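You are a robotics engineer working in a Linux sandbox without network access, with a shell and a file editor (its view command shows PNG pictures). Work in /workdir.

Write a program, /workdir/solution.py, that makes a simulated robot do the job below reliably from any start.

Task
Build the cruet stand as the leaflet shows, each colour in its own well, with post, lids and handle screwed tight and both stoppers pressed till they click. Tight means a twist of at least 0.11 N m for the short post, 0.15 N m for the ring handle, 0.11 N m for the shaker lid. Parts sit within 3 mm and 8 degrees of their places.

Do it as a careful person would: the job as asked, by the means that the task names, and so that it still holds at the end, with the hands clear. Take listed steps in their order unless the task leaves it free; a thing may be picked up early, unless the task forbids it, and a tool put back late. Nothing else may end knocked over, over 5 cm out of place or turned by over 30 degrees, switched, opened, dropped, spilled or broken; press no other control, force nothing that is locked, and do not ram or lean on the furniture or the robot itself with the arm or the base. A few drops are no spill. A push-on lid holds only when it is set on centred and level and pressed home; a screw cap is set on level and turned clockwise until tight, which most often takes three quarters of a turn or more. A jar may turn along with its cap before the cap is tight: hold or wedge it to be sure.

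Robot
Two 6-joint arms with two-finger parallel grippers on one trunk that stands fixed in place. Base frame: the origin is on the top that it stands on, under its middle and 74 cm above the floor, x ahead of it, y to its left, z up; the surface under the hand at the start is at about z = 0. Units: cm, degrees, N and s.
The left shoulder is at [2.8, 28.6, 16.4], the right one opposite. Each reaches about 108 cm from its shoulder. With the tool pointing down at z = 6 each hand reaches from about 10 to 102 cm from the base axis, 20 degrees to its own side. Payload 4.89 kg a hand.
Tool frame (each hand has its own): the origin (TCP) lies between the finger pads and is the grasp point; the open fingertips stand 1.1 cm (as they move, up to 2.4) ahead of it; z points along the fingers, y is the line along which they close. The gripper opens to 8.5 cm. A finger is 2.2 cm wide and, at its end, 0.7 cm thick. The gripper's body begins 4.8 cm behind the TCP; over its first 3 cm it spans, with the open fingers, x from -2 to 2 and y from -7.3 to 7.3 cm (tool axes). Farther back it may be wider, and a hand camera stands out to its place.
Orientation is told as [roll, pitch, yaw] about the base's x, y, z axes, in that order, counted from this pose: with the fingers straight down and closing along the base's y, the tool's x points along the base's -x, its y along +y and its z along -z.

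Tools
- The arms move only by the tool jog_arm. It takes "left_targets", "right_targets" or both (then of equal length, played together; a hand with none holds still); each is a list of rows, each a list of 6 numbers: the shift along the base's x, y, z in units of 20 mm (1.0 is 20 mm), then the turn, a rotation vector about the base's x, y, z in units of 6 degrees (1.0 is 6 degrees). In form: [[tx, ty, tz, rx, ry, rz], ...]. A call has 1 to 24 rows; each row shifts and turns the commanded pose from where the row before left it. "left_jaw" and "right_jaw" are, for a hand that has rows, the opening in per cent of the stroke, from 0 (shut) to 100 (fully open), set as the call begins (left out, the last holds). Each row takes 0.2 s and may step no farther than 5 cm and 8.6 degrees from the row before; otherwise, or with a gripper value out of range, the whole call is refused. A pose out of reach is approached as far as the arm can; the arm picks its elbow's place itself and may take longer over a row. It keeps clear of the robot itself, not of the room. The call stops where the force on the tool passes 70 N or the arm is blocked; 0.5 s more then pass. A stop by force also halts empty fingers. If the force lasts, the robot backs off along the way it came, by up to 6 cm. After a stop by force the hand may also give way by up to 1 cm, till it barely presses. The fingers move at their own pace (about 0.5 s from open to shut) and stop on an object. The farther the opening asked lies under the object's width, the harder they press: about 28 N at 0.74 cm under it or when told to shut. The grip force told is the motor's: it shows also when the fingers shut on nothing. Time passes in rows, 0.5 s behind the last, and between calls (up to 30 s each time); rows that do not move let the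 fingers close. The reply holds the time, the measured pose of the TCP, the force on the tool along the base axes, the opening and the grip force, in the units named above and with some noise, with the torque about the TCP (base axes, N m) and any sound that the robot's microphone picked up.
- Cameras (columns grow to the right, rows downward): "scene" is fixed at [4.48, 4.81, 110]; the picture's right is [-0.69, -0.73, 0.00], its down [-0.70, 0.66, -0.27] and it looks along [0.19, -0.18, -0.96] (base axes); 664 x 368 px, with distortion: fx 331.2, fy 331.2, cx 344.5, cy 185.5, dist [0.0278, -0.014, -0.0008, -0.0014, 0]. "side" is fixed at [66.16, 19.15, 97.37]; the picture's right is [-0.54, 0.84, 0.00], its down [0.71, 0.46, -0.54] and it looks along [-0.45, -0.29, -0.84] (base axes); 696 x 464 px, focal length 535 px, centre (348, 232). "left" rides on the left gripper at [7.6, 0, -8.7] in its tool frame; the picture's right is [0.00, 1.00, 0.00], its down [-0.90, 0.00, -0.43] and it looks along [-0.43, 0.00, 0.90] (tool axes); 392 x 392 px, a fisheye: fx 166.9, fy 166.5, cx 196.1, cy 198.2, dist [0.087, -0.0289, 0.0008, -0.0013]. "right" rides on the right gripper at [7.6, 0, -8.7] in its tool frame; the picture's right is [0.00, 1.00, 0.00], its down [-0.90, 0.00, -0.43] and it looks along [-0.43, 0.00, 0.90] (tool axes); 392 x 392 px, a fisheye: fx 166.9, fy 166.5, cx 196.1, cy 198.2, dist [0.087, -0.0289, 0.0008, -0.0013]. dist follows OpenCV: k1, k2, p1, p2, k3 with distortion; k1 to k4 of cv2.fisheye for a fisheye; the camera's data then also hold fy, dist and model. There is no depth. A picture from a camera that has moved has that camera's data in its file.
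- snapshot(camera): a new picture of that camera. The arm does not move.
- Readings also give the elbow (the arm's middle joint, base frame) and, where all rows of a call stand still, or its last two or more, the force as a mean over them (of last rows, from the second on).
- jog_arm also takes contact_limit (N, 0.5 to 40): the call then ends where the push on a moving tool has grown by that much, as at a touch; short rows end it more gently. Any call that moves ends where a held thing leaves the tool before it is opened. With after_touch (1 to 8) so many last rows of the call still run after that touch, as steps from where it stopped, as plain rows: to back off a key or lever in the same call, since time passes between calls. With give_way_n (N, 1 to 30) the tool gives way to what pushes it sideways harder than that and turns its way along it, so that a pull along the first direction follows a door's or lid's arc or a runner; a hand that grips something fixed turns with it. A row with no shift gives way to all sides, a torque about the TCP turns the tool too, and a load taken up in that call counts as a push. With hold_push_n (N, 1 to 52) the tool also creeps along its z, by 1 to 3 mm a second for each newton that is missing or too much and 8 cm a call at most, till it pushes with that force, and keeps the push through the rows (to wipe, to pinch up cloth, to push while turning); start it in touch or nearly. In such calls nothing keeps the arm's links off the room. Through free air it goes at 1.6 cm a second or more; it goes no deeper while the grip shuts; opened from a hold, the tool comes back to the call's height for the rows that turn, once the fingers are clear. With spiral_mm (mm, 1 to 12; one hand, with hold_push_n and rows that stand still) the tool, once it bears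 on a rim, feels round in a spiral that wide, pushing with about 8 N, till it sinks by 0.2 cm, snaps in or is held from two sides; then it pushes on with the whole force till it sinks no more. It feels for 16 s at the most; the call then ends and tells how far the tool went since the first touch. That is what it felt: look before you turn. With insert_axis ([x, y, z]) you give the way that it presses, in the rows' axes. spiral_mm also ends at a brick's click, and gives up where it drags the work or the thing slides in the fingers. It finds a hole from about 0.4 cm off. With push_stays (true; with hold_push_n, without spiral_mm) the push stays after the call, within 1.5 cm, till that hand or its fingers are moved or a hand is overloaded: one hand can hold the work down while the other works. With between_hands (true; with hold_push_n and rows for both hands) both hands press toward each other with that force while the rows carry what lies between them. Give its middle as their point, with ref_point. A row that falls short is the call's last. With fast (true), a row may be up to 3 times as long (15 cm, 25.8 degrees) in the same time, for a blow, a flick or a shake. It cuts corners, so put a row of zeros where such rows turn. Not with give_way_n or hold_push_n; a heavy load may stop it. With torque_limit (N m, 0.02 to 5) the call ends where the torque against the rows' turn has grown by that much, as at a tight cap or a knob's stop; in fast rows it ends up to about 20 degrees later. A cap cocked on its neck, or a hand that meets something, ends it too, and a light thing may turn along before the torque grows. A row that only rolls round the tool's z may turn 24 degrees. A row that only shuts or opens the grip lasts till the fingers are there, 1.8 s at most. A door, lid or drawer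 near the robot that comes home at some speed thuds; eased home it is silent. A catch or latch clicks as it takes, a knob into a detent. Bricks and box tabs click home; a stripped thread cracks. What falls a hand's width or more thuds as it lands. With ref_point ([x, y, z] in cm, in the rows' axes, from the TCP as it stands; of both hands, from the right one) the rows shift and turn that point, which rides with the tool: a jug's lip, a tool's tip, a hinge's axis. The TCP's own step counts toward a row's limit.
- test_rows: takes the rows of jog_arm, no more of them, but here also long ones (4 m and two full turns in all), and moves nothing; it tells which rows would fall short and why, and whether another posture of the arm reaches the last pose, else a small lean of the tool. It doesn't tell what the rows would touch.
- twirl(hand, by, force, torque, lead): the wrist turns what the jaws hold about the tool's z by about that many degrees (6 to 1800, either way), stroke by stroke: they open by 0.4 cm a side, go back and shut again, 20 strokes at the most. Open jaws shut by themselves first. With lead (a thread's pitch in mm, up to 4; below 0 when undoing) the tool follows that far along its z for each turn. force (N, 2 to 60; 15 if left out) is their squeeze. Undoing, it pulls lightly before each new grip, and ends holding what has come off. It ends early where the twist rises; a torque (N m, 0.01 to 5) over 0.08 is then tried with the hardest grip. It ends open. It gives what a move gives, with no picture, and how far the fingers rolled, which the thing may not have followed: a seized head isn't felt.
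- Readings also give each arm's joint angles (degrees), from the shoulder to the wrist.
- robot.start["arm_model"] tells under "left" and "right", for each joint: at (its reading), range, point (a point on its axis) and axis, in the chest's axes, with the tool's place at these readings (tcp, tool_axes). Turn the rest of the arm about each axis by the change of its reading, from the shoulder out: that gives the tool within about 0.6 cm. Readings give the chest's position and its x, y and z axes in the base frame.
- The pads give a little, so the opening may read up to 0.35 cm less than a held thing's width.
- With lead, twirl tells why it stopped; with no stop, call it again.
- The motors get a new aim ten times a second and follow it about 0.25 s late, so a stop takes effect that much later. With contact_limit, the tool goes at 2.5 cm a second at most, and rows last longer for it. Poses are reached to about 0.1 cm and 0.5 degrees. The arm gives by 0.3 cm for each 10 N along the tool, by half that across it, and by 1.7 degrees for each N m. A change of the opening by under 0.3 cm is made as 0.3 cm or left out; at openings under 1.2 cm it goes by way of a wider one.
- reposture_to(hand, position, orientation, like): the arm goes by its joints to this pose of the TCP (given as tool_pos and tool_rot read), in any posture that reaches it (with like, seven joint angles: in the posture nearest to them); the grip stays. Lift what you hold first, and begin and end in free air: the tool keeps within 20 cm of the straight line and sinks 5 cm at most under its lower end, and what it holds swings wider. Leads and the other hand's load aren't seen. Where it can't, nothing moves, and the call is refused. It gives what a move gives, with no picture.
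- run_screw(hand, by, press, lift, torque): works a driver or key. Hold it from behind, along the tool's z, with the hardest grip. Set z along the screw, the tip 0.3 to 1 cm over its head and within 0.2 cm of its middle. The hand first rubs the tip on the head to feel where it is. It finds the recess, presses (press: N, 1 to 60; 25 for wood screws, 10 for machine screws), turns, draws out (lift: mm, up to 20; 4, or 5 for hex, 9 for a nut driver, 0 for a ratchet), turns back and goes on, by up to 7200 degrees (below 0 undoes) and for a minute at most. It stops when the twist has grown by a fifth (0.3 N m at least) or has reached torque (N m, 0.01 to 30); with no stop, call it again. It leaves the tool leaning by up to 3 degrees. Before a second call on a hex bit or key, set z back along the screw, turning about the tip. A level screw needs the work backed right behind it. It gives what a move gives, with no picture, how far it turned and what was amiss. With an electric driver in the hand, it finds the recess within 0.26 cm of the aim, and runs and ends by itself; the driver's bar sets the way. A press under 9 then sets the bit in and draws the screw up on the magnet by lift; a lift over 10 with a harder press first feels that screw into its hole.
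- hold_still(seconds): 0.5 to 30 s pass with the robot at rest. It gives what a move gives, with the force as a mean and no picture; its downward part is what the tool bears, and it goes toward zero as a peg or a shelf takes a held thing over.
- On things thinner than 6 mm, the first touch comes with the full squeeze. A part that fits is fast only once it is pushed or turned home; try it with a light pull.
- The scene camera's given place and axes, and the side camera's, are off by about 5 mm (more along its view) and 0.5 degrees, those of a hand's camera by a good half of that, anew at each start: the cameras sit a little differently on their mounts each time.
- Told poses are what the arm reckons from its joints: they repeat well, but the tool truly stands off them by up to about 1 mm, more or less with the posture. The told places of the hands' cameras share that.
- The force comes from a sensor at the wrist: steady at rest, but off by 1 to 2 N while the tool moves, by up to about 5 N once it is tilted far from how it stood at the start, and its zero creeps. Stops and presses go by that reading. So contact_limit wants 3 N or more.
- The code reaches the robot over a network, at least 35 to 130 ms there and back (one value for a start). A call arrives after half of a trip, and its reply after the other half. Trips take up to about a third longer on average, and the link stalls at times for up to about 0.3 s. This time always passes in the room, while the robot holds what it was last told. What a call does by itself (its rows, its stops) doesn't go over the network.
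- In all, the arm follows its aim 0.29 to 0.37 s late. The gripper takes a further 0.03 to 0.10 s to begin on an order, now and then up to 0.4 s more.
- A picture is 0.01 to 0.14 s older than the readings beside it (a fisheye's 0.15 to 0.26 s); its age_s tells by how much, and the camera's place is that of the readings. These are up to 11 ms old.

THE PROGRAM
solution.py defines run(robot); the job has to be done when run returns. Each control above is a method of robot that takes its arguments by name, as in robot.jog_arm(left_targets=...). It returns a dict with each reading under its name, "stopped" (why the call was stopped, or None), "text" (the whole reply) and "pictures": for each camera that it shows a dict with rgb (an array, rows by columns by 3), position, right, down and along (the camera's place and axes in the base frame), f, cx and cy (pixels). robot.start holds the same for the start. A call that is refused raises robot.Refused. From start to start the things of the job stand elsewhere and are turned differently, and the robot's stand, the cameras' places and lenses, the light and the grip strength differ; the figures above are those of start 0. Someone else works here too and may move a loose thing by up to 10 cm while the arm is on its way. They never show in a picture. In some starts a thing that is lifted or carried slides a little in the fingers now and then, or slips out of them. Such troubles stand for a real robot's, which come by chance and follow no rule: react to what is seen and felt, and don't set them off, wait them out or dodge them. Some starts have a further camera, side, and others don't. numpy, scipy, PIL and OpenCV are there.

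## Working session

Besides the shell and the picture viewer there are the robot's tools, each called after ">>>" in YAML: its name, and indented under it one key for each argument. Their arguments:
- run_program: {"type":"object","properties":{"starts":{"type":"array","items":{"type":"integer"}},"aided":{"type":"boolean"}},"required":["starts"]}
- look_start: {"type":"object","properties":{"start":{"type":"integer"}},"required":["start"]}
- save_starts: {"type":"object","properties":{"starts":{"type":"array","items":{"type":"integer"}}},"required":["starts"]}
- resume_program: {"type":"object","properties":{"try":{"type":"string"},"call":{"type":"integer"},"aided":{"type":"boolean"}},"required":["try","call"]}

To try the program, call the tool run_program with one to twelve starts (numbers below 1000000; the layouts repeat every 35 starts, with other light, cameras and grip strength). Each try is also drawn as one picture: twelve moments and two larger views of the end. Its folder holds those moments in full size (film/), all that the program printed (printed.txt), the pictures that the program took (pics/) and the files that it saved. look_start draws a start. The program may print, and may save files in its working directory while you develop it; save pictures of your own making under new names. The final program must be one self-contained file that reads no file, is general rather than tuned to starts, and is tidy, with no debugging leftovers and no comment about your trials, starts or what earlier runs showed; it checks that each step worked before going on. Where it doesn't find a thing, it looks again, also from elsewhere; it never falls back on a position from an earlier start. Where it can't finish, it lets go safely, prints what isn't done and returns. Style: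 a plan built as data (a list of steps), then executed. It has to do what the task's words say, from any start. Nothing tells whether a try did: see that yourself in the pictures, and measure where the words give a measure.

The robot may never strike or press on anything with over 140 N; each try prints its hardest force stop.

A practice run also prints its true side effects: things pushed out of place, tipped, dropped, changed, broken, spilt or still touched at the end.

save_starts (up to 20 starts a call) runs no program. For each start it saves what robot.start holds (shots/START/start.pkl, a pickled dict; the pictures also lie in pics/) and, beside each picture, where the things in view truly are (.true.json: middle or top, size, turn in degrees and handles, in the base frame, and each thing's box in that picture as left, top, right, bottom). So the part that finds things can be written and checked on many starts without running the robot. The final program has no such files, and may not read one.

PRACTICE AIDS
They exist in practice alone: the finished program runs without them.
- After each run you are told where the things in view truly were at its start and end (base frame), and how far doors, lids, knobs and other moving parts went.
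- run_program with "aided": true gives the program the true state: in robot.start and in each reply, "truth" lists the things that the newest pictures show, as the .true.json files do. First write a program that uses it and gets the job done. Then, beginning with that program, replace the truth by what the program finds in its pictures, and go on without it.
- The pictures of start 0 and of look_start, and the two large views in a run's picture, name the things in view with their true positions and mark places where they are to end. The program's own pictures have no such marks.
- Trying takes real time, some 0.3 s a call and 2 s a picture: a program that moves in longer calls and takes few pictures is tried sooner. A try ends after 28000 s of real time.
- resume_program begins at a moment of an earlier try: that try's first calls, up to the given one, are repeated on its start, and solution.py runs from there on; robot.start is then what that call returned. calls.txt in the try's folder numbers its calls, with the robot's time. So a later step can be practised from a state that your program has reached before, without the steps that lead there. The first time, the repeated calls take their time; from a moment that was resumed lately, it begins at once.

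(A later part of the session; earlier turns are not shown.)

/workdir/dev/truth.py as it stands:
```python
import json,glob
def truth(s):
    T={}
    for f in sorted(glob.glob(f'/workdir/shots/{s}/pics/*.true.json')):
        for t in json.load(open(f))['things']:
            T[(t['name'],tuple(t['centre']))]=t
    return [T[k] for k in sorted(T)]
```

```bash
cd /workdir && python3 -c "
import sys; sys.path.insert(0,'dev')
from truth import truth
import json
for t in truth(0): print(json.dumps(t))
"; cat runs/030_start36/printed.txt | head -20; ls runs/030_start36
```

```text
{"name": "cruet stand foot", "centre": [32.1, -7.8, 1.6], "size": [17.6, 12.4, 3.2], "yaw": -88.0, "tilt": 0, "foot_top_z": [0.0, 3.2], "box": [276, 267, 383, 360]}
{"name": "cruet stopper", "centre": [18.7, 2.6, 1.3], "size": [2.5, 2.5, 3.3], "yaw": 33.0, "tilt": 90, "foot_top_z": [0.0, 2.5], "box": [403, 276, 416, 294]}
{"name": "cruet stopper", "centre": [47.8, -6.2, 1.3], "size": [2.5, 2.5, 3.3], "yaw": -176.0, "tilt": 90, "foot_top_z": [0.0, 2.5], "box": [279, 373, 296, 393]}
{"name": "guard plate", "centre": [33.3, -38.1, 0.9], "size": [17.6, 12.4, 1.8], "yaw": 91.0, "tilt": 0, "foot_top_z": [0.0, 1.8], "handles": [[33.3, -38.1, 1.1]], "box": [158, 209, 257, 287]}
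{"name": "leaflet", "centre": [64.4, -3.1, 13.3], "size": [42.0, 19.3, 26.5], "yaw": -87.0, "tilt": 0, "foot_top_z": [0.0, 26.5], "box": [57, 367, 314, 464]}
{"name": "oil cruet", "centre": [26.3, -52.3, 5.9], "size": [5.0, 5.0, 11.8], "yaw": -41.0, "tilt": 0, "foot_top_z": [0.0, 11.8], "box": [159, 157, 191, 204]}
{"name": "parts block", "centre": [43.0, 18.5, 1.2], "size": [16.0, 5.6, 2.4], "yaw": -90.0, "tilt": 0, "foot_top_z": [0.0, 2.4]}
{"name": "pepper shaker", "centre": [49.0, 5.9, 3.5], "size": [3.4, 3.4, 7.0], "yaw": -46.0, "tilt": 0, "foot_top_z": [0.0, 7.0], "box": [330, 410, 350, 433]}
{"name": "ring handle", "centre": [34.3, 7.9, 0.6], "size": [4.8, 1.5, 14.5], "yaw": 60.0, "tilt": 92, "foot_top_z": [-0.4, 1.5], "box": [358, 342, 429, 389]}
{"name": "salt shaker", "centre": [43.6, -21.8, 3.5], "size": [3.4, 3.4, 7.0], "yaw": 21.0, "tilt": 0, "foot_top_z": [0.0, 7.0], "box": [222, 303, 245, 332]}
{"name": "shaker lid", "centre": [42.2, -6.1, 0.9], "size": [3.3, 3.3, 1.7], "yaw": 79.0, "tilt": 0, "foot_top_z": [0.0, 1.7], "box": [298, 350, 316, 369]}
{"name": "shaker lid", "centre": [42.7, 1.4, 0.9], "size": [3.3, 3.3, 1.7], "yaw": -152.0, "tilt": 0, "foot_top_z": [0.0, 1.7], "box": [330, 373, 348, 393]}
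{"name": "short post", "centre": [19.1, -9.9, 0.9], "size": [1.8, 1.8, 5.4], "yaw": -156.0, "tilt": 90, "foot_top_z": [0.0, 1.8], "box": [350, 246, 360, 271]}
{"name": "toothpick cup", "centre": [11.5, -24.4, 3.1], "size": [2.8, 2.8, 6.2], "yaw": -57.0, "tilt": 0, "foot_top_z": [0.0, 6.2], "box": [311, 183, 325, 209]}
{"name": "vinegar cruet", "centre": [18.0, 11.3, 5.9], "size": [5.0, 5.0, 11.8], "yaw": -11.0, "tilt": 0, "foot_top_z": [0.0, 11.8], "box": [437, 273, 468, 318]}
calls.txt
data.pkl
film
film.png
pics
printed.txt
solution.py
```

```bash
cd /workdir && ls pics tmp; ls runs/003_start0/pics | head; for r in 010 011 012 013 014 015 016 017 018; do echo "== $r"; wc -l runs/${r}_start0/printed.txt; done; sed -n '/^def run/,$p' runs/016_start0/solution.py; cat runs/016_start0/printed.txt | cut -c1-200 | head -70
```

```text
pics:

tmp:
a.txt
b.txt
m.png
m2.png
sol.py
000_left.json
000_left.png
000_right.json
000_right.png
000_scene.json
000_scene.png
000_side.json
000_side.png
005_right.json
005_right.png
== 010
25 runs/010_start0/printed.txt
== 011
30 runs/011_start0/printed.txt
== 012
23 runs/012_start0/printed.txt
== 013
18 runs/013_start0/printed.txt
== 014
18 runs/014_start0/printed.txt
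== 015
25 runs/015_start0/printed.txt
== 016
25 runs/016_start0/printed.txt
== 017
31 runs/017_start0/printed.txt
== 018
23 runs/018_start0/printed.txt
def run(robot):
    L=H(robot,'left'); R=H(robot,'right')
    h=L
    def rd(tag):
        h.snap('left'); t={x['name']:x for x in h.truth}
        lid=[x for x in h.truth if 'lid' in x['name'] and x['centre'][2]>3]
        extra=[l[:60] for l in h.last['text'].split('\n') if not l.startswith(('left','right','chest','clock'))]
        print(tag,h.last['left_tool_rot'][2],h.p[2],h.w,'F',h.F.round(0),'Tz',h.T[2],'salt',t.get('salt shaker',{}).get('yaw'),'lid',[(x['yaw'],x['centre'][2],x['tilt']) for x in lid],extra)
    h.jaw(4.4); h.still(); h.sync(); h.by([0,0,2.6]); h.roll(-180,step=23); h.jaw(1.4); h.touch(2); rd('on')
    for F,n in ((30,8),(45,14)):
      for i in range(n):
        h.roll(7,step=3.5,hold_push_n=F); rd('r%d'%F)
touch [28.42, -4.78, 11.42] [0.1, -0.6, 76.8] F [-0.1, -0.1, 0.5] T [0.01, 0.0, 0.02] w 1.4 0.1 q7 126.4 stopped in row 8 (left hand): the force on the tool changed by as much as was asked
on 76.8 11.42 1.4 F [-0. -0.  0.] Tz 0.02 salt -2.0 lid [(-101.0, 8.1, 0)] ['stopped in row 8 (left hand): the force on the tool changed ']
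r30 70.2 11.36 1.44 F [-1.  2. 24.] Tz 0.02 salt -2.0 lid [(-107.0, 8.1, 0)] []
r30 63.1 11.34 1.44 F [-3.  3. 29.] Tz 0.02 salt -3.0 lid [(-114.0, 8.1, 0)] []
r30 56.1 11.33 1.44 F [-4.  2. 30.] Tz 0.04 salt -3.0 lid [(-121.0, 8.1, 0)] []
r30 49.0 11.32 1.48 F [-3.  2. 29.] Tz 0.04 salt -3.0 lid [(-128.0, 8.1, 0)] []
r30 41.8 11.32 1.44 F [-3.  2. 29.] Tz 0.04 salt -3.0 lid [(-135.0, 8.1, 0)] []
r30 35.1 11.32 1.44 F [-2.  3. 29.] Tz 0.04 salt -3.0 lid [(-142.0, 8.1, 0)] []
r30 27.9 11.32 1.44 F [-4.  1. 30.] Tz 0.03 salt -3.0 lid [(-149.0, 8.1, 1)] []
r30 21.2 11.31 1.44 F [-4.  2. 29.] Tz 0.05 salt -3.0 lid [(-156.0, 8.1, 1)] []
r45 14.1 11.29 1.36 F [-5.  4. 45.] Tz 0.03 salt -4.0 lid [(-162.0, 8.0, 0)] []
r45 7.0 11.29 1.4 F [-6.  5. 45.] Tz 0.05 salt -5.0 lid [(-170.0, 8.0, 1)] []
r45 0.3 11.29 1.36 F [-7.  4. 44.] Tz 0.1 salt -6.0 lid [(-176.0, 8.0, 1)] []
r45 -6.9 11.28 1.36 F [-6.  3. 44.] Tz 0.13 salt -7.0 lid [(177.0, 8.0, 1)] []
r45 -13.7 11.28 1.36 F [-6.  4. 46.] Tz 0.16 salt -11.0 lid [(173.0, 8.0, 1)] []
r45 -20.6 11.28 1.36 F [-6.  4. 46.] Tz 0.16 salt -15.0 lid [(169.0, 8.0, 1)] []
r45 -27.6 11.28 1.32 F [-6.  3. 46.] Tz 0.22 salt -19.0 lid [(165.0, 8.0, 1)] []
r45 -34.6 11.28 1.32 F [-7.  3. 45.] Tz 0.19 salt -22.0 lid [(162.0, 8.0, 1)] []
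r45 -41.5 11.27 1.36 F [-6.  3. 45.] Tz 0.17 salt -24.0 lid [(160.0, 8.0, 1)] []
r45 -48.8 11.27 1.4 F [-5.  4. 45.] Tz 0.14 salt -27.0 lid [(157.0, 8.0, 1)] []
STOP [28.46, -5.06, 11.32] [0.1, 0.4, -55.2] F [0.1, -0.1, 2.9] T [-0.03, 0.03, -0.01] w 1.36 0.0 q7 -5.5 stopped in row 2 (left hand): the held thing left the tool
r45 -55.2 11.32 1.36 F [ 0. -0.  3.] Tz -0.01 salt -29.0 lid [(155.0, 8.1, 0)] ['stopped in row 2 (left hand): the held thing left the tool; ']
r45 -62.1 11.27 1.44 F [-4.  4. 31.] Tz 0.14 salt -31.0 lid [(153.0, 8.0, 1)] []
r45 -69.3 11.17 2.52 F [-4.  3. 38.] Tz -0.03 salt -33.0 lid [(151.0, 8.0, 0)] []
r45 -76.5 11.28 1.4 F [-6.  2. 47.] Tz 0.04 salt -35.0 lid [(149.0, 8.0, 0)] []
```

```bash
cd /workdir && for r in 014 015 017 018; do echo "== $r"; sed -n '/^def run/,$p' runs/${r}_start0/solution.py; cat runs/${r}_start0/printed.txt | cut -c1-170 | head -32; done
```

```text
== 014
def run(robot):
    L=H(robot,'left'); R=H(robot,'right')
    h=L
    def rd(tag):
        h.snap('left'); t={x['name']:x for x in h.truth}
        lid=[x for x in h.truth if 'lid' in x['name'] and x['centre'][2]>3]
        extra=[l for l in h.last['text'].split('\n') if not l.startswith(('left','right','chest','clock'))]
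        print(tag,h.last['left_tool_rot'][2],h.p[2],'F',h.F.round(0),'Tz',h.T[2],'salt',t.get('salt shaker',{}).get('yaw'),'lid',[(x['yaw'],x['centre'][2],x['tilt']) for x in lid],extra)
    pick(h,'lid',2.6,3.3,-90,H=16,k=1)
    c=get(h,'salt')['centre']
    h.move([c[0],c[1],16],tool(0)); h.roll(-85); h.move([c[0],c[1],11.5],still=3,tag='hov'); h.snap(); h.touch(3); rd('on')
    for i in range(14):
        h.roll(20,step=10,hold_push_n=5); rd('r')
grip lid [42.65, 1.37, 2.57] [0.2, 0.0, -90.0] F [0.1, 0.2, 0.2] T [-0.04, -0.02, 0.02] w 3.28 27.7 q7 -56.2 
hov [28.29, -4.7, 11.48] [0.2, 0.0, 84.8] F [0.2, -0.2, -0.1] T [-0.02, 0.02, 0.02] w 3.28 27.3 q7 134.2 
touch [28.31, -4.71, 10.24] [0.3, 0.0, 84.8] F [0.1, 0.1, 0.4] T [0.0, 0.06, 0.01] w 3.28 27.8 q7 134.2 stopped in row 11 (left hand): the force on the tool changed by as
on 84.8 10.24 F [0. 0. 0.] Tz 0.01 salt 23.0 lid [(24.0, 8.5, 0)] ["stopped in row 11 (left hand): the force on the tool changed by as much as was asked; the commanded po
r 64.9 10.21 F [-1.  1.  8.] Tz 0.03 salt 18.0 lid [(4.0, 8.5, 0)] []
r 44.8 10.19 F [-0.  1.  5.] Tz 0.03 salt 17.0 lid [(-16.0, 8.5, 0)] []
r 25.0 10.18 F [-1.  1.  5.] Tz 0.03 salt 15.0 lid [(-36.0, 8.5, 0)] []
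r 5.0 10.16 F [-0.  0.  4.] Tz 0.03 salt 14.0 lid [(-56.0, 8.5, 0)] []
r -15.1 10.16 F [-1. -0.  3.] Tz 0.02 salt 11.0 lid [(-76.0, 8.4, 1)] []
r -35.3 10.14 F [-1.  0.  3.] Tz 0.03 salt 9.0 lid [(-96.0, 8.4, 0)] []
r -55.2 10.13 F [-0.  0.  3.] Tz 0.02 salt 8.0 lid [(-116.0, 8.4, 1)] []
r -75.2 10.11 F [-0.  0.  3.] Tz 0.02 salt 7.0 lid [(-136.0, 8.4, 1)] []
r -95.3 10.1 F [1. 1. 4.] Tz 0.02 salt 6.0 lid [(-156.0, 8.4, 1)] []
r -115.2 10.08 F [-0.  0.  4.] Tz 0.02 salt 5.0 lid [(-175.0, 8.4, 1)] []
r -135.2 10.06 F [0. 0. 3.] Tz 0.03 salt 4.0 lid [(165.0, 8.4, 1)] []
r -155.1 10.05 F [-1.  1.  6.] Tz 0.02 salt 4.0 lid [(145.0, 8.3, 1)] []
r -175.2 10.04 F [0. 0. 4.] Tz 0.03 salt 3.0 lid [(125.0, 8.3, 0)] []
r 164.8 10.02 F [1. 1. 4.] Tz 0.02 salt 2.0 lid [(105.0, 8.3, 0)] []
== 015
def run(robot):
    L=H(robot,'left'); R=H(robot,'right')
    h=L
    def rd(tag):
        h.snap('left'); t={x['name']:x for x in h.truth}
        lid=[x for x in h.truth if 'lid' in x['name'] and x['centre'][2]>3]
        extra=[l[:60] for l in h.last['text'].split('\n') if not l.startswith(('left','right','chest','clock'))]
        print(tag,h.last['left_tool_rot'][2],h.p[2],'F',h.F.round(0),'Tz',h.T[2],'salt',t.get('salt shaker',{}).get('yaw'),'lid',[(x['yaw'],x['centre'][2],x['tilt']) for x in lid],extra)
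    h.jaw(4.4); h.still(); h.sync(); h.by([0,0,.15]); h.roll(-300,step=23); h.jaw(0)
    for F,n in ((8,9),(15,4),(22,4),(30,4),(40,4)):
      for i in range(n):
        h.roll(20 if F==8 else 7,step=10 if F==8 else 3.5,hold_push_n=F); rd('r%d'%F)
r8 85.2 9.84 F [-1.  2. 10.] Tz 0.01 salt 2.0 lid [(87.0, 8.3, 0)] []
r8 65.0 9.83 F [-1.  1.  8.] Tz 0.02 salt 2.0 lid [(67.0, 8.3, 0)] []
r8 45.1 9.81 F [-1.  1.  8.] Tz 0.02 salt 1.0 lid [(47.0, 8.2, 0)] []
r8 25.0 9.79 F [-0.  0.  8.] Tz 0.02 salt 1.0 lid [(27.0, 8.2, 0)] []
r8 5.2 9.78 F [ 0. -0.  7.] Tz 0.03 salt 1.0 lid [(7.0, 8.2, 0)] []
r8 -14.9 9.76 F [ 0. -1.  8.] Tz 0.03 salt 0.0 lid [(-13.0, 8.2, 0)] []
r8 -35.0 9.74 F [0. 0. 8.] Tz 0.03 salt 0.0 lid [(-33.0, 8.2, 0)] []
r8 -54.9 9.73 F [0. 0. 8.] Tz 0.02 salt 0.0 lid [(-53.0, 8.2, 0)] []
r8 -74.8 9.71 F [-1.  1.  8.] Tz 0.02 salt -1.0 lid [(-73.0, 8.1, 0)] []
r15 -82.1 9.68 F [-1.  1. 15.] Tz 0.04 salt -1.0 lid [(-80.0, 8.1, 0)] []
r15 -89.0 9.67 F [-2.  1. 15.] Tz 0.03 salt -2.0 lid [(-87.0, 8.1, 0)] []
r15 -96.0 9.66 F [-2.  1. 15.] Tz 0.02 salt -2.0 lid [(-94.0, 8.1, 0)] []
r15 -102.9 9.65 F [-2.  1. 15.] Tz 0.02 salt -2.0 lid [(-100.0, 8.1, 0)] []
r22 -109.9 9.37 F [-2.  1. 15.] Tz 0.0 salt -2.0 lid [(-104.0, 8.1, 0)] []
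r22 -116.8 9.18 F [-2.  1. 19.] Tz 0.07 salt -3.0 lid [(-109.0, 8.1, 0)] []
r22 -123.9 9.17 F [-1.  1. 22.] Tz 0.06 salt -4.0 lid [(-116.0, 8.1, 0)] []
r22 -130.7 9.15 F [-1.  1. 21.] Tz 0.08 salt -5.0 lid [(-123.0, 8.1, 0)] []
r30 -137.6 9.11 F [-2.  2. 28.] Tz 0.12 salt -7.0 lid [(-129.0, 8.1, 0)] []
r30 -144.7 9.05 F [-2.  2. 29.] Tz 0.15 salt -10.0 lid [(-135.0, 8.1, 1)] []
r30 -151.6 9.02 F [-2.  2. 29.] Tz 0.13 salt -15.0 lid [(-141.0, 8.1, 0)] []
r30 -158.6 9.01 F [-3.  3. 32.] Tz 0.14 salt -21.0 lid [(-148.0, 8.1, 1)] []
r40 -165.6 8.9 F [-4.  4. 38.] Tz 0.17 salt -24.0 lid [(-152.0, 8.1, 1)] []
r40 -172.7 8.51 F [-2.  3. 29.] Tz 0.08 salt -25.0 lid [(-154.0, 8.1, 1)] []
r40 -179.8 8.04 F [-2.  2. 30.] Tz 0.11 salt -28.0 lid [(-157.0, 8.1, 0)] []
r40 173.0 7.52 F [-1.  2. 30.] Tz 0.12 salt -30.0 lid [(-159.0, 8.1, 0)] []
== 017
def run(robot):
    L=H(robot,'left'); R=H(robot,'right')
    h=L
    def rd(tag):
        h.snap('right'); t={x['name']:x for x in h.truth}
        lid=[x for x in h.truth if 'lid' in x['name'] and x['centre'][2]>3]
        extra=[l[:60] for l in h.last['text'].split('\n') if not l.startswith(('left','right','chest','clock'))]
        s=t.get('salt shaker',{}).get('yaw')
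        print(tag,h.last['right_tool_rot'][2],h.p[2],'F',h.F.round(0),'Tz',h.T[2],'L',h.last['left_wrist_torque'][2],'salt',s,'rel',[(x['yaw']-s)%360 for x in lid if s is not None],extra)
    h.jaw(4.4); h.still(); h.sync(); h.by([0,0,12]); h.move([36,12,22],tool(-90)); 
    c=np.array(get(h,'salt')['centre']); c[2]=6.15
    T=tool(65,80); h.move([34,10,24],tool(0,10)); h.move([34,10,24],tool(65,40)); h.move([34,10,20],T,tag='tilted')
    p=c-T[:,2]*1.6
    h.move(p-T[:,2]*3+UP*5,jaw=5.0); h.move(p-T[:,2]*3); h.move(p,contact_limit=5,step=.5,tag='in'); h.jaw(0,'hold'); h.snap()
    h=R
    h.move([45,-40,25],tool(0)); h.move([c[0],c[1]-6,20],tool(65),jaw=4.6,tag='a'); h.move([c[0],c[1],16],tag='b'); h.move([c[0],c[1],10.15],tag='c'); h.jaw(0,'grip'); h.snap(); L.snap(); h.snap('side')
    for i in range(24):
        h.roll(10 if i<6 else 3,step=5); rd('r')
tilted [33.96, 9.99, 19.97] [-3.2, 80.1, 62.1] F [0.2, -0.8, -2.7] T [-0.29, 0.1, 0.04] w 4.4 0.1 q7 16.4 
in [29.01, -3.32, 6.35] [-2.9, 80.2, 62.3] F [0.7, -1.0, -2.2] T [-0.27, 0.11, -0.03] w 5.0 0.1 q7 48.6 
hold [29.01, -3.3, 6.36] [-2.9, 80.2, 62.3] F [0.6, -1.2, -2.4] T [-0.29, 0.13, -0.01] w 3.4 27.3 q7 48.5 
a [28.26, -10.8, 20.08] [0.0, 0.0, 65.1] F [0.2, -0.3, -0.2] T [0.03, 0.01, 0.03] w 4.72 0.0 q7 -31.1 
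b [28.35, -4.83, 16.06] [-0.1, 0.1, 65.0] F [0.0, 0.4, -0.3] T [-0.04, 0.0, 0.04] w 4.72 0.1 q7 -24.0 
c [28.34, -4.77, 10.25] [0.0, 0.0, 65.0] F [0.0, -0.2, -0.1] T [0.01, -0.02, 0.03] w 4.72 0.1 q7 -24.0 
grip [28.36, -4.8, 10.27] [0.3, -0.1, 65.1] F [-1.1, 0.7, -0.1] T [0.1, 0.0, 0.03] w 3.25 28.0 q7 -24.2 
r 55.1 10.26 F [-1. -0.  0.] Tz 0.06 L -0.04 salt -2.0 rel [251.0] []
r 45.1 10.25 F [-1. -0. -1.] Tz 0.06 L -0.07 salt -2.0 rel [241.0] []
r 35.2 10.25 F [-1.  0. -0.] Tz 0.04 L -0.03 salt -2.0 rel [231.0] []
r 24.9 10.24 F [-0.  0. -0.] Tz 0.05 L -0.05 salt -2.0 rel [221.0] []
r 15.0 10.23 F [-1.  0. -0.] Tz 0.06 L -0.05 salt -2.0 rel [211.0] []
r 5.4 10.22 F [ 0.  0. -0.] Tz 0.13 L -0.11 salt -2.0 rel [202.0] []
r 2.4 10.22 F [-0. -1. -0.] Tz 0.15 L -0.13 salt -2.0 rel [199.0] []
r -0.6 10.22 F [-0. -0. -1.] Tz 0.17 L -0.16 salt -2.0 rel [196.0] []
r -3.6 10.21 F [-2. -0. -1.] Tz 0.2 L -0.23 salt -2.0 rel [193.0] []
r -6.6 10.21 F [-1. -0. -0.] Tz 0.2 L -0.22 salt -2.0 rel [190.0] []
r -9.7 10.2 F [-1. -0.  0.] Tz 0.22 L -0.22 salt -2.0 rel [187.0] []
r -12.6 10.2 F [-0. -0. -1.] Tz 0.25 L -0.28 salt -2.0 rel [184.0] []
r -15.1 10.19 F [-0. -1. -0.] Tz 0.44 L -0.47 salt -3.0 rel [184.0] []
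r -18.6 10.2 F [ 1. -4. -0.] Tz 0.33 L -0.38 salt -3.0 rel [184.0] []
r -21.1 10.21 F [-0. -3. -0.] Tz 0.31 L -0.36 salt -3.0 rel [184.0] []
r -24.5 10.22 F [-1. -2. -0.] Tz 0.26 L -0.32 salt -2.0 rel [184.0] []
r -27.7 10.2 F [-1.  0. -1.] Tz 0.12 L -0.17 salt -2.0 rel [184.0] []
r -30.4 10.21 F [-0. -1. -0.] Tz 0.25 L -0.25 salt -2.0 rel [184.0] []
r -33.3 10.21 F [-0. -1. -0.] Tz 0.36 L -0.35 salt -3.0 rel [184.0] []
r -36.4 10.2 F [-1. -3.  0.] Tz 0.43 L -0.43 salt -3.0 rel [184.0] []
r -39.4 10.21 F [-1. -3.  0.] Tz 0.39 L -0.4 salt -3.0 rel [184.0] []
r -42.4 10.21 F [-2. -2.  0.] Tz 0.31 L -0.31 salt -3.0 rel [184.0] []
r -45.6 10.21 F [-2. -3.  1.] Tz 0.27 L -0.25 salt -3.0 rel [184.0] []
r -48.8 10.21 F [-1. -0. -1.] Tz 0.23 L -0.19 salt -3.0 rel [184.0] []
== 018
def run(robot):
    L=H(robot,'left'); R=H(robot,'right')
    h=L; h.log('start')
    f=get(h,'foot'); print(f); fy=f['yaw']; print(get(h,'plate'))
    h.move([h.cp[0],h.cp[1],26])
    pick(h,'vinegar',7.8,5.0,fy+90,H=26,double=False)
    p=well(h,5.2,2.2); h.move([p[0],p[1],26]); h.move([p[0],p[1],13.4],still=2); h.snap(); h.show('vinegar','plate')
    h.touch(5.0,tag='vin down'); h.show('vinegar','plate','foot'); h.jaw(6.0); h.by([0,0,17]); h.show('vinegar','plate','foot')
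    h.move([40,25,30])
    h=R; h.move([30,-60,28],tool(0))
    pick(h,'oil',7.8,5.0,fy+90,H=26,double=False)
    p=well(h,-5.2,2.2); h.move([p[0],p[1],26]); h.move([p[0],p[1],13.4],still=2); h.snap(); h.show('oil','plate')
    h.touch(5.0,tag='oil down'); h.show('oil','plate','foot'); h.jaw(6.0); h.by([0,0,17]); h.show('oil','plate','foot')
    h.move([40,-50,30]); h.snap('side')
start [28.62, -11.02, 17.99] [-0.1, 0.1, -87.8] F [0.1, -0.2, 0.2] T [0.03, 0.04, 0.0] w 4.36 0.1 q7 -34.4 taken
{'name': 'cruet stand foot', 'centre': [32.0, -7.8, 1.6], 'size': [17.6, 12.4, 3.2], 'yaw': -88.0, 'tilt': 0, 'foot_top_z': [0.0, 3.2]}
{'name': 'guard plate', 'centre': [32.0, -7.8, 5.5], 'size': [17.6, 12.4, 1.8], 'yaw': -87.0, 'tilt': 0, 'foot_top_z': [4.6, 6.4], 'handles': [[32.0, -7.8, 5.7]]}
grip vinegar [17.94, 11.25, 7.83] [0.1, 0.1, 1.9] F [0.0, 0.1, 0.6] T [-0.01, 0.02, 0.03] w 4.92 28.2 q7 46.8 
    rd plate [32.0, -7.8, 5.5] -87.0 0 [4.6, 6.4]
    ar cruet [34.4, -13.0, 11.2] -10.0 0 [5.3, 17.1]
vin down [34.33, -13.0, 9.3] [0.1, 0.1, 1.9] F [0.2, 0.2, 0.9] T [-0.01, 0.06, 0.01] w 4.92 27.9 q7 52.2 stopped in row 22 (left hand): the force on the tool changed by a
    and foot [32.0, -7.8, 1.6] -88.0 0 [0.0, 3.2]
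    rd plate [32.0, -7.8, 5.5] -87.0 0 [4.6, 6.4]
    ar cruet [34.4, -13.0, 7.1] -10.0 0 [1.2, 13.0]
    and foot [32.0, -7.8, 1.6] -88.0 0 [0.0, 3.2]
    rd plate [32.0, -7.8, 5.5] -87.0 0 [4.6, 6.4]
    ar cruet [34.4, -13.0, 7.1] -10.0 0 [1.2, 13.0]
grip oil [26.18, -52.4, 7.79] [-0.2, -0.2, 1.9] F [-0.2, 0.3, -0.9] T [-0.08, -0.06, 0.01] w 5.0 28.0 q7 -65.5 
    rd plate [32.0, -7.8, 5.5] -87.0 0 [4.6, 6.4]
    il cruet [33.9, -2.6, 11.6] -41.0 0 [5.7, 17.5]
oil down [33.91, -2.6, 8.99] [-0.2, -0.2, 1.9] F [-0.6, 0.9, 0.3] T [-0.18, -0.07, 0.02] w 5.0 27.3 q7 36.8 stopped in row 23 (right hand): the force on the tool changed 
    and foot [32.0, -7.8, 1.6] -88.0 0 [0.0, 3.2]
    rd plate [32.0, -7.8, 5.5] -88.0 0 [4.6, 6.4]
    il cruet [34.0, -2.6, 7.1] -41.0 0 [1.2, 13.0]
    and foot [32.0, -7.8, 1.6] -88.0 0 [0.0, 3.2]
    rd plate [32.0, -7.8, 5.5] -88.0 0 [4.6, 6.4]
    il cruet [34.0, -2.6, 7.1] -41.0 0 [1.2, 13.0]
```

```bash
cd /workdir && for r in 009 010 011; do echo "== $r"; sed -n '/^def run/,$p' runs/${r}_start0/solution.py; cat runs/${r}_start0/printed.txt | cut -c1-150 | head -32; done; echo; cat runs/026_start0/printed.txt | cut -c1-130 | tail -22;  cat runs/027_start0/printed.txt | cut -c1-130 | head -18
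```

```text
== 009
def run(robot):
    L=H(robot,'left'); R=H(robot,'right')
    h=R
    def rd(tag):
        h.snap('side'); t={x['name']:x for x in h.truth}
        extra=[l for l in h.last['text'].split('\n') if not l.startswith(('left','right','chest','clock'))]
        print(tag,h.last['right_tool_rot'][2],'Fz',round(h.F[2],1),'Tz',h.T[2],'foot',t['cruet stand foot']['yaw'],'post',t['short post']['yaw'],extra)
    h.still(); rd('start')
    for i in range(22):
        h.jog([[0,0,0,0,0,-.5],Z]); rd('a')
    for i in range(10):
        h.jog([[0,0,0,0,0,-.5],Z],hold_push_n=25); rd('p')
start 129.8 Fz 5.4 Tz 0.03 foot -88.0 post 83.0 []
a 126.7 Fz 5.2 Tz 0.03 foot -88.0 post 80.0 []
a 123.6 Fz 4.9 Tz 0.04 foot -88.0 post 77.0 []
a 120.6 Fz 7.5 Tz 0.04 foot -88.0 post 74.0 []
a 117.7 Fz 6.1 Tz 0.04 foot -88.0 post 71.0 []
a 114.7 Fz 4.9 Tz 0.05 foot -88.0 post 68.0 []
a 111.7 Fz 6.7 Tz 0.04 foot -88.0 post 65.0 []
a 108.7 Fz 5.6 Tz 0.08 foot -88.0 post 62.0 []
a 105.7 Fz 6.0 Tz 0.08 foot -88.0 post 59.0 []
a 102.5 Fz 6.2 Tz 0.09 foot -88.0 post 56.0 []
a 99.8 Fz 6.2 Tz 0.12 foot -88.0 post 53.0 []
a 96.9 Fz 6.4 Tz 0.14 foot -88.0 post 50.0 []
a 93.6 Fz 5.3 Tz 0.09 foot -88.0 post 47.0 []
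a 90.6 Fz 6.2 Tz 0.08 foot -88.0 post 44.0 []
a 87.7 Fz 6.7 Tz 0.09 foot -88.0 post 41.0 []
a 84.9 Fz 6.8 Tz 0.16 foot -88.0 post 38.0 []
a 81.8 Fz 5.5 Tz 0.15 foot -88.0 post 35.0 []
a 78.8 Fz 6.3 Tz 0.11 foot -88.0 post 32.0 []
a 75.7 Fz 5.1 Tz 0.13 foot -88.0 post 29.0 []
a 72.9 Fz 6.4 Tz 0.16 foot -88.0 post 26.0 []
a 69.7 Fz 5.9 Tz 0.12 foot -88.0 post 23.0 []
a 66.5 Fz 5.8 Tz 0.1 foot -88.0 post 20.0 []
a 63.7 Fz 6.5 Tz 0.12 foot -88.0 post 17.0 []
p 60.9 Fz 22.6 Tz 0.15 foot -88.0 post 14.0 []
p 57.6 Fz 25.8 Tz 0.18 foot -88.0 post 11.0 []
p 55.0 Fz 25.6 Tz 0.18 foot -88.0 post 9.0 []
p 52.0 Fz 25.3 Tz 0.18 foot -88.0 post 6.0 []
p 48.7 Fz 25.0 Tz 0.16 foot -88.0 post 2.0 []
p 45.8 Fz 25.5 Tz 0.2 foot -88.0 post 0.0 []
p 43.1 Fz 25.6 Tz 0.24 foot -88.0 post -3.0 []
p 39.7 Fz 24.9 Tz 0.24 foot -88.0 post -7.0 []
p 37.1 Fz 25.5 Tz 0.23 foot -88.0 post -9.0 []
== 010
def run(robot):
    L=H(robot,'left'); R=H(robot,'right')
    h=R
    def rd(tag):
        h.snap('side'); t={x['name']:x for x in h.truth}
        extra=[l for l in h.last['text'].split('\n') if not l.startswith(('left','right','chest','clock'))]
        print(tag,h.last['right_tool_rot'][2],h.p[2],'Fz',round(h.F[2],1),'Tz',h.T[2],'foot',t['cruet stand foot']['yaw'],'post',t['short post']['yaw'],t['short post']['centre'][2],extra)
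    h.jaw(3); h.by([0,0,1.2]); h.roll(-120); h.jaw(0)
    h.still(); rd('start')
    for i in range(24):
        h.jog([[0,0,0,0,0,-5/6]]*2,hold_push_n=15); rd('p')
start 153.7 4.72 Fz -0.0 Tz 0.01 foot -88.0 post -12.0 4.7 []
p 144.2 4.7 Fz 18.9 Tz 0.13 foot -88.0 post -21.0 4.7 []
p 134.2 4.7 Fz 13.0 Tz 0.2 foot -88.0 post -30.0 4.7 []
p 124.1 4.67 Fz 14.0 Tz 0.23 foot -88.0 post -37.0 4.7 []
p 114.2 4.53 Fz 11.5 Tz 0.15 foot -88.0 post -37.0 4.7 []
p 104.1 4.39 Fz 13.5 Tz 0.2 foot -88.0 post -37.0 4.7 []
p 94.6 4.4 Fz 14.1 Tz 0.37 foot -88.0 post -37.0 4.7 []
p 84.4 4.36 Fz 14.5 Tz 0.21 foot -88.0 post -37.0 4.7 []
p 74.2 4.36 Fz 13.0 Tz 0.12 foot -88.0 post -37.0 4.7 []
p 64.2 4.4 Fz 12.3 Tz 0.23 foot -88.0 post -37.0 4.7 []
p 54.3 4.4 Fz 16.1 Tz 0.21 foot -88.0 post -37.0 4.7 []
p 43.9 4.4 Fz 14.6 Tz 0.09 foot -88.0 post -37.0 4.7 []
p 34.4 4.41 Fz 12.9 Tz 0.32 foot -88.0 post -37.0 4.7 []
p 24.3 4.38 Fz 13.5 Tz 0.22 foot -88.0 post -37.0 4.7 []
p 14.1 4.39 Fz 14.7 Tz 0.18 foot -88.0 post -37.0 4.7 []
p 4.2 4.37 Fz 17.2 Tz 0.27 foot -88.0 post -37.0 4.7 []
p -5.8 4.39 Fz 17.2 Tz 0.22 foot -88.0 post -37.0 4.7 []
p -15.9 4.39 Fz 14.9 Tz 0.11 foot -88.0 post -37.0 4.7 []
p -25.7 4.39 Fz 14.9 Tz 0.26 foot -88.0 post -37.0 4.7 []
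p -35.6 4.39 Fz 15.1 Tz 0.22 foot -88.0 post -37.0 4.7 []
p -45.9 4.36 Fz 15.6 Tz 0.22 foot -88.0 post -37.0 4.7 []
p -55.4 4.38 Fz 13.3 Tz 0.37 foot -88.0 post -37.0 4.7 []
p -65.9 4.39 Fz 12.8 Tz 0.26 foot -88.0 post -37.0 4.7 []
p -75.9 4.37 Fz 15.3 Tz 0.22 foot -88.0 post -37.0 4.7 []
p -85.5 4.39 Fz 15.1 Tz 0.34 foot -88.0 post -37.0 4.7 []
== 011
def run(robot):
    L=H(robot,'left'); R=H(robot,'right')
    h=R
    h.jaw(3.5); h.by([0,0,16]); h.move(h.cp,tool(0))
    t=pick(h,'plate',2.9,2.2,0,double=False,H=20); h.still(); h.snap()
    f=get(h,'foot'); t=get(h,'plate'); print(t,h.p)
    dy=(f['yaw']-t['yaw']+180)%360-180; print(dy)
    h.move([38,-22,20],tool(60)); h.move([32.1,-7.8,20],tool(120)); h.move([32.1,-7.8,11.5],tool(dy%360),still=3,tag='hov'); h.snap(); h.show('plate')
    h.touch(5); h.show('plate','foot'); h.jaw(3.5); h.by([0,0,12]); h.still(); h.snap(); h.show('plate','foot'); h.move(h.cp,tool(90))
    for name,xy,z,w in (('cup',(0,4.0),6.2,2.8),('salt',(-3.15,-3.5),6.8,3.4)):
        pick(h,name,z,w,0 if name=='salt' else 45)
        p=well(h,*xy); h.over([p[0],p[1],z+6],tool(2),still=3,tag='hov'); h.snap(); h.show(name)
        h.touch(6,step=.25); h.show(name,'plate','foot'); h.jaw(w+1); h.by([0,0,10]); h.show(name,'plate','foot')
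    h.still(); h.snap()
grip plate 226.2 [33.28, -38.08, 2.66] [-0.2, 0.0, -0.5] F [-2.7, 0.3, 10.6] T [-0.04, 0.01, 0.18] w 2.0 28.0 q7 -20.2 
{'name': 'guard plate', 'centre': [33.3, -38.1, 17.7], 'size': [17.6, 12.4, 1.8], 'yaw': 90.0, 'tilt': 0, 'foot_top_z': [16.8, 18.6], 'handles': [[33.
-178.0
hov 236.2 [32.11, -7.81, 11.02] [-0.6, 0.1, -178.9] F [0.5, 0.2, -1.6] T [-0.01, 0.04, 0.02] w 2.0 27.8 q7 -146.9 
   truth guard plate [32.1, -7.8, 9.3] yaw -88.0 tilt 0 [8.3, 10.2]
touch 240.8 [32.08, -7.85, 7.29] [-0.6, 0.1, -178.9] F [0.0, 0.1, -0.2] T [-0.01, -0.05, 0.05] w 2.0 28.3 q7 -146.9 stopped in row 20 (right hand): th
   truth cruet stand foot [32.1, -7.8, 1.6] yaw -88.0 tilt 0 [0.0, 3.2]
   truth guard plate [32.1, -7.8, 5.5] yaw -88.0 tilt 0 [4.5, 6.5]
   truth cruet stand foot [32.1, -7.8, 1.6] yaw -88.0 tilt 0 [0.0, 3.2]
   truth guard plate [32.1, -7.8, 5.5] yaw -88.0 tilt 0 [4.6, 6.4]
grip cup 259.6 [11.54, -24.43, 18.7] [0.3, 0.0, 45.1] F [-0.2, 0.2, -0.6] T [-0.05, -0.04, 0.03] w 0.0 22.6 q7 -19.7 
hov 264.9 [36.08, -7.72, 24.69] [0.2, -0.1, 2.3] F [0.1, 0.8, -0.7] T [-0.1, -0.05, 0.02] w 0.0 22.7 q7 29.2 
   truth toothpick cup [11.5, -24.4, 3.1] yaw -57.0 tilt 0 [0.0, 6.2]
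touch 270.4 [36.1, -7.7, 18.72] [0.2, -0.1, 2.3] F [-0.8, 0.4, -0.3] T [-0.06, -0.13, 0.02] w 0.0 22.4 q7 29.2 
   truth cruet stand foot [32.1, -7.8, 1.6] yaw -88.0 tilt 0 [0.0, 3.2]
   truth guard plate [32.1, -7.8, 5.5] yaw -88.0 tilt 0 [4.6, 6.4]
   truth toothpick cup [11.5, -24.4, 3.1] yaw -57.0 tilt 0 [0.0, 6.2]
   truth cruet stand foot [32.1, -7.8, 1.6] yaw -88.0 tilt 0 [0.0, 3.2]
   truth guard plate [32.1, -7.8, 5.5] yaw -88.0 tilt 0 [4.6, 6.4]
   truth toothpick cup [11.5, -24.4, 3.1] yaw -57.0 tilt 0 [0.0, 6.2]
grip salt 286.8 [43.55, -21.88, 19.28] [0.2, -0.3, 0.1] F [0.0, -0.4, -0.6] T [0.04, 0.01, 0.02] w 0.0 22.3 q7 9.6 
hov 291.9 [28.39, -4.88, 25.29] [0.6, -0.1, 2.1] F [0.2, 0.8, -0.8] T [-0.11, 0.02, 0.02] w 0.0 23.1 q7 38.6 
   truth salt shaker [43.6, -21.8, 3.5] yaw 21.0 tilt 0 [0.0, 7.0]
touch 297.4 [28.4, -4.84, 19.27] [0.5, -0.1, 2.1] F [0.2, 0.6, -0.4] T [-0.1, 0.0, 0.02] w 0.0 22.0 q7 38.6 
   truth cruet stand foot [32.1, -7.8, 1.6] yaw -88.0 tilt 0 [0.0, 3.2]
   truth guard plate [32.1, -7.8, 5.5] yaw -88.0 tilt 0 [4.6, 6.4]
   truth salt shaker [43.6, -21.8, 3.5] yaw 21.0 tilt 0 [0.0, 7.0]
   truth cruet stand foot [32.1, -7.8, 1.6] yaw -88.0 tilt 0 [0.0, 3.2]
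   truth guard plate [32.1, -7.8, 5.5] yaw -88.0 tilt 0 [4.6, 6.4]
   truth salt shaker [43.6, -21.8, 3.5] yaw 21.0 tilt 0 [0.0, 7.0]

press 18.96 Fz 5.1 Tz 0.02 w 0.72 q6 4.5 13.7 136.0 0 ft -88.0 -88.0 []
 False 18.95 Fz 4.9 Tz 0.01 w 0.72 q6 -25.7 13.7 106.0 0 ft -88.0 -88.0 []
 False 18.94 Fz 4.9 Tz 0.01 w 0.72 q6 -55.6 13.7 76.0 0 ft -88.0 -88.0 []
 False 18.93 Fz 5.0 Tz 0.01 w 0.68 q6 -85.6 13.7 46.0 0 ft -88.0 -88.0 []
 False 18.93 Fz 3.0 Tz 0.01 w 0.68 q6 -115.7 13.7 16.0 0 ft -88.0 -88.0 []
 False 18.92 Fz 3.1 Tz 0.01 w 0.68 q6 -145.8 13.7 -14.0 0 ft -88.0 -88.0 []
 False 18.91 Fz 2.9 Tz 0.03 w 0.68 q6 -175.2 13.7 -44.0 0 ft -88.0 -88.0 []
open  18.92 Fz 0.3 Tz -0.01 w 5.8 q6 -175.2 13.7 -44.0 0 ft -88.0 -88.0 []
press 18.87 Fz 4.9 Tz 0.03 w 0.72 q6 4.4 13.7 -44.0 0 ft -88.0 -88.0 []
Traceback (most recent call last):
  File "solution.py", line 863, in run
    r=arm.roll(90 if k<4 else 30,pace=10 if k<4 else 5,sink=.03 if k<4 else .01,torque_limit=.2); rd(f' {r}')
  File "solution.py", line 414, in roll
    return self.jog([(z * sink / n, z * deg / n)] * n, **options)
           ~~~~~~~~^^^^^^^^^^^^^^^^^^^^^^^^^^^^^^^^^^^^^^^^^^^^^^
  File "solution.py", line 396, in jog
    raise Trouble(f'the {self.side} arm stopped: {why or "out of reach"}')
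<run_path>.Trouble: the left arm stopped: stopped in row 6 (left hand): the torque grew by the amount asked; the commanded pose is
 left [31.8  -7.83 18.88] F [-0.3  0.1  0.7] T [-0.03  0.01  0.03] w 0.72 q6 -24.9
 18.88 Fz 0.7 Tz 0.03 w 0.72 q6 -24.9 13.7 -73.0 0 ft -88.0 -88.0 []
  more 18.88 Fz 0.3 Tz 0.18 w 0.72 q6 -26.5 13.7 -75.0 0 ft -88.0 -88.0 []
  more 18.88 Fz 0.4 Tz 0.23 w 0.72 q6 -28.4 13.7 -77.0 0 ft -88.0 -88.0 []
  more 18.88 Fz 0.6 Tz 0.26 w 0.72 q6 -30.4 13.7 -79.0 0 ft -88.0 -88.0 []
  more 18.88 Fz 0.5 Tz 0.27 w 0.72 q6 -32.4 13.7 -81.0 0 ft -88.0 -88.0 []
  more 18.88 Fz 0.4 Tz 0.34 w 0.72 q6 -34.4 13.7 -82.0 0 ft -88.0 -88.0 []
  more 18.88 Fz 0.2 Tz 0.31 w 0.72 q6 -36.3 13.7 -84.0 0 ft -88.0 -88.0 []
  more 18.88 Fz 0.7 Tz 0.32 w 0.72 q6 -38.4 13.7 -86.0 0 ft -88.0 -88.0 []
  more 18.88 Fz 0.7 Tz 0.34 w 0.72 q6 -40.5 13.7 -88.0 0 ft -88.0 -88.0 []
press 18.88 Fz 7.5 Tz 0.26 w 0.72 q6 -40.6 13.6 -89.0 0 ft -88.0 -88.0 []
  more 18.88 Fz 7.3 Tz 0.37 w 0.72 q6 -42.1 13.6 -90.0 0 ft -88.0 -88.0 []
  more 18.88 Fz 7.0 Tz 0.39 w 0.72 q6 -44.0 13.6 -92.0 0 ft -88.0 -88.0 []
  more 18.88 Fz 7.5 Tz 0.42 w 0.72 q6 -46.0 13.6 -94.0 0 ft -88.0 -88.0 []
  more 18.88 Fz 7.4 Tz 0.46 w 0.72 q6 -48.1 13.6 -96.0 0 ft -88.0 -88.0 []
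  more 18.88 Fz 6.9 Tz 0.47 w 0.76 q6 -49.8 13.6 -97.0 0 ft -88.0 -88.0 []
  more 18.88 Fz 7.1 Tz 0.5 w 0.76 q6 -51.9 13.6 -98.0 0 ft -88.0 -89.0 []
end 18.87 Fz -0.1 Tz -0.01 w 5.76 q6 -51.9 13.7 -98.0 0 ft -88.0 -88.0 []
```

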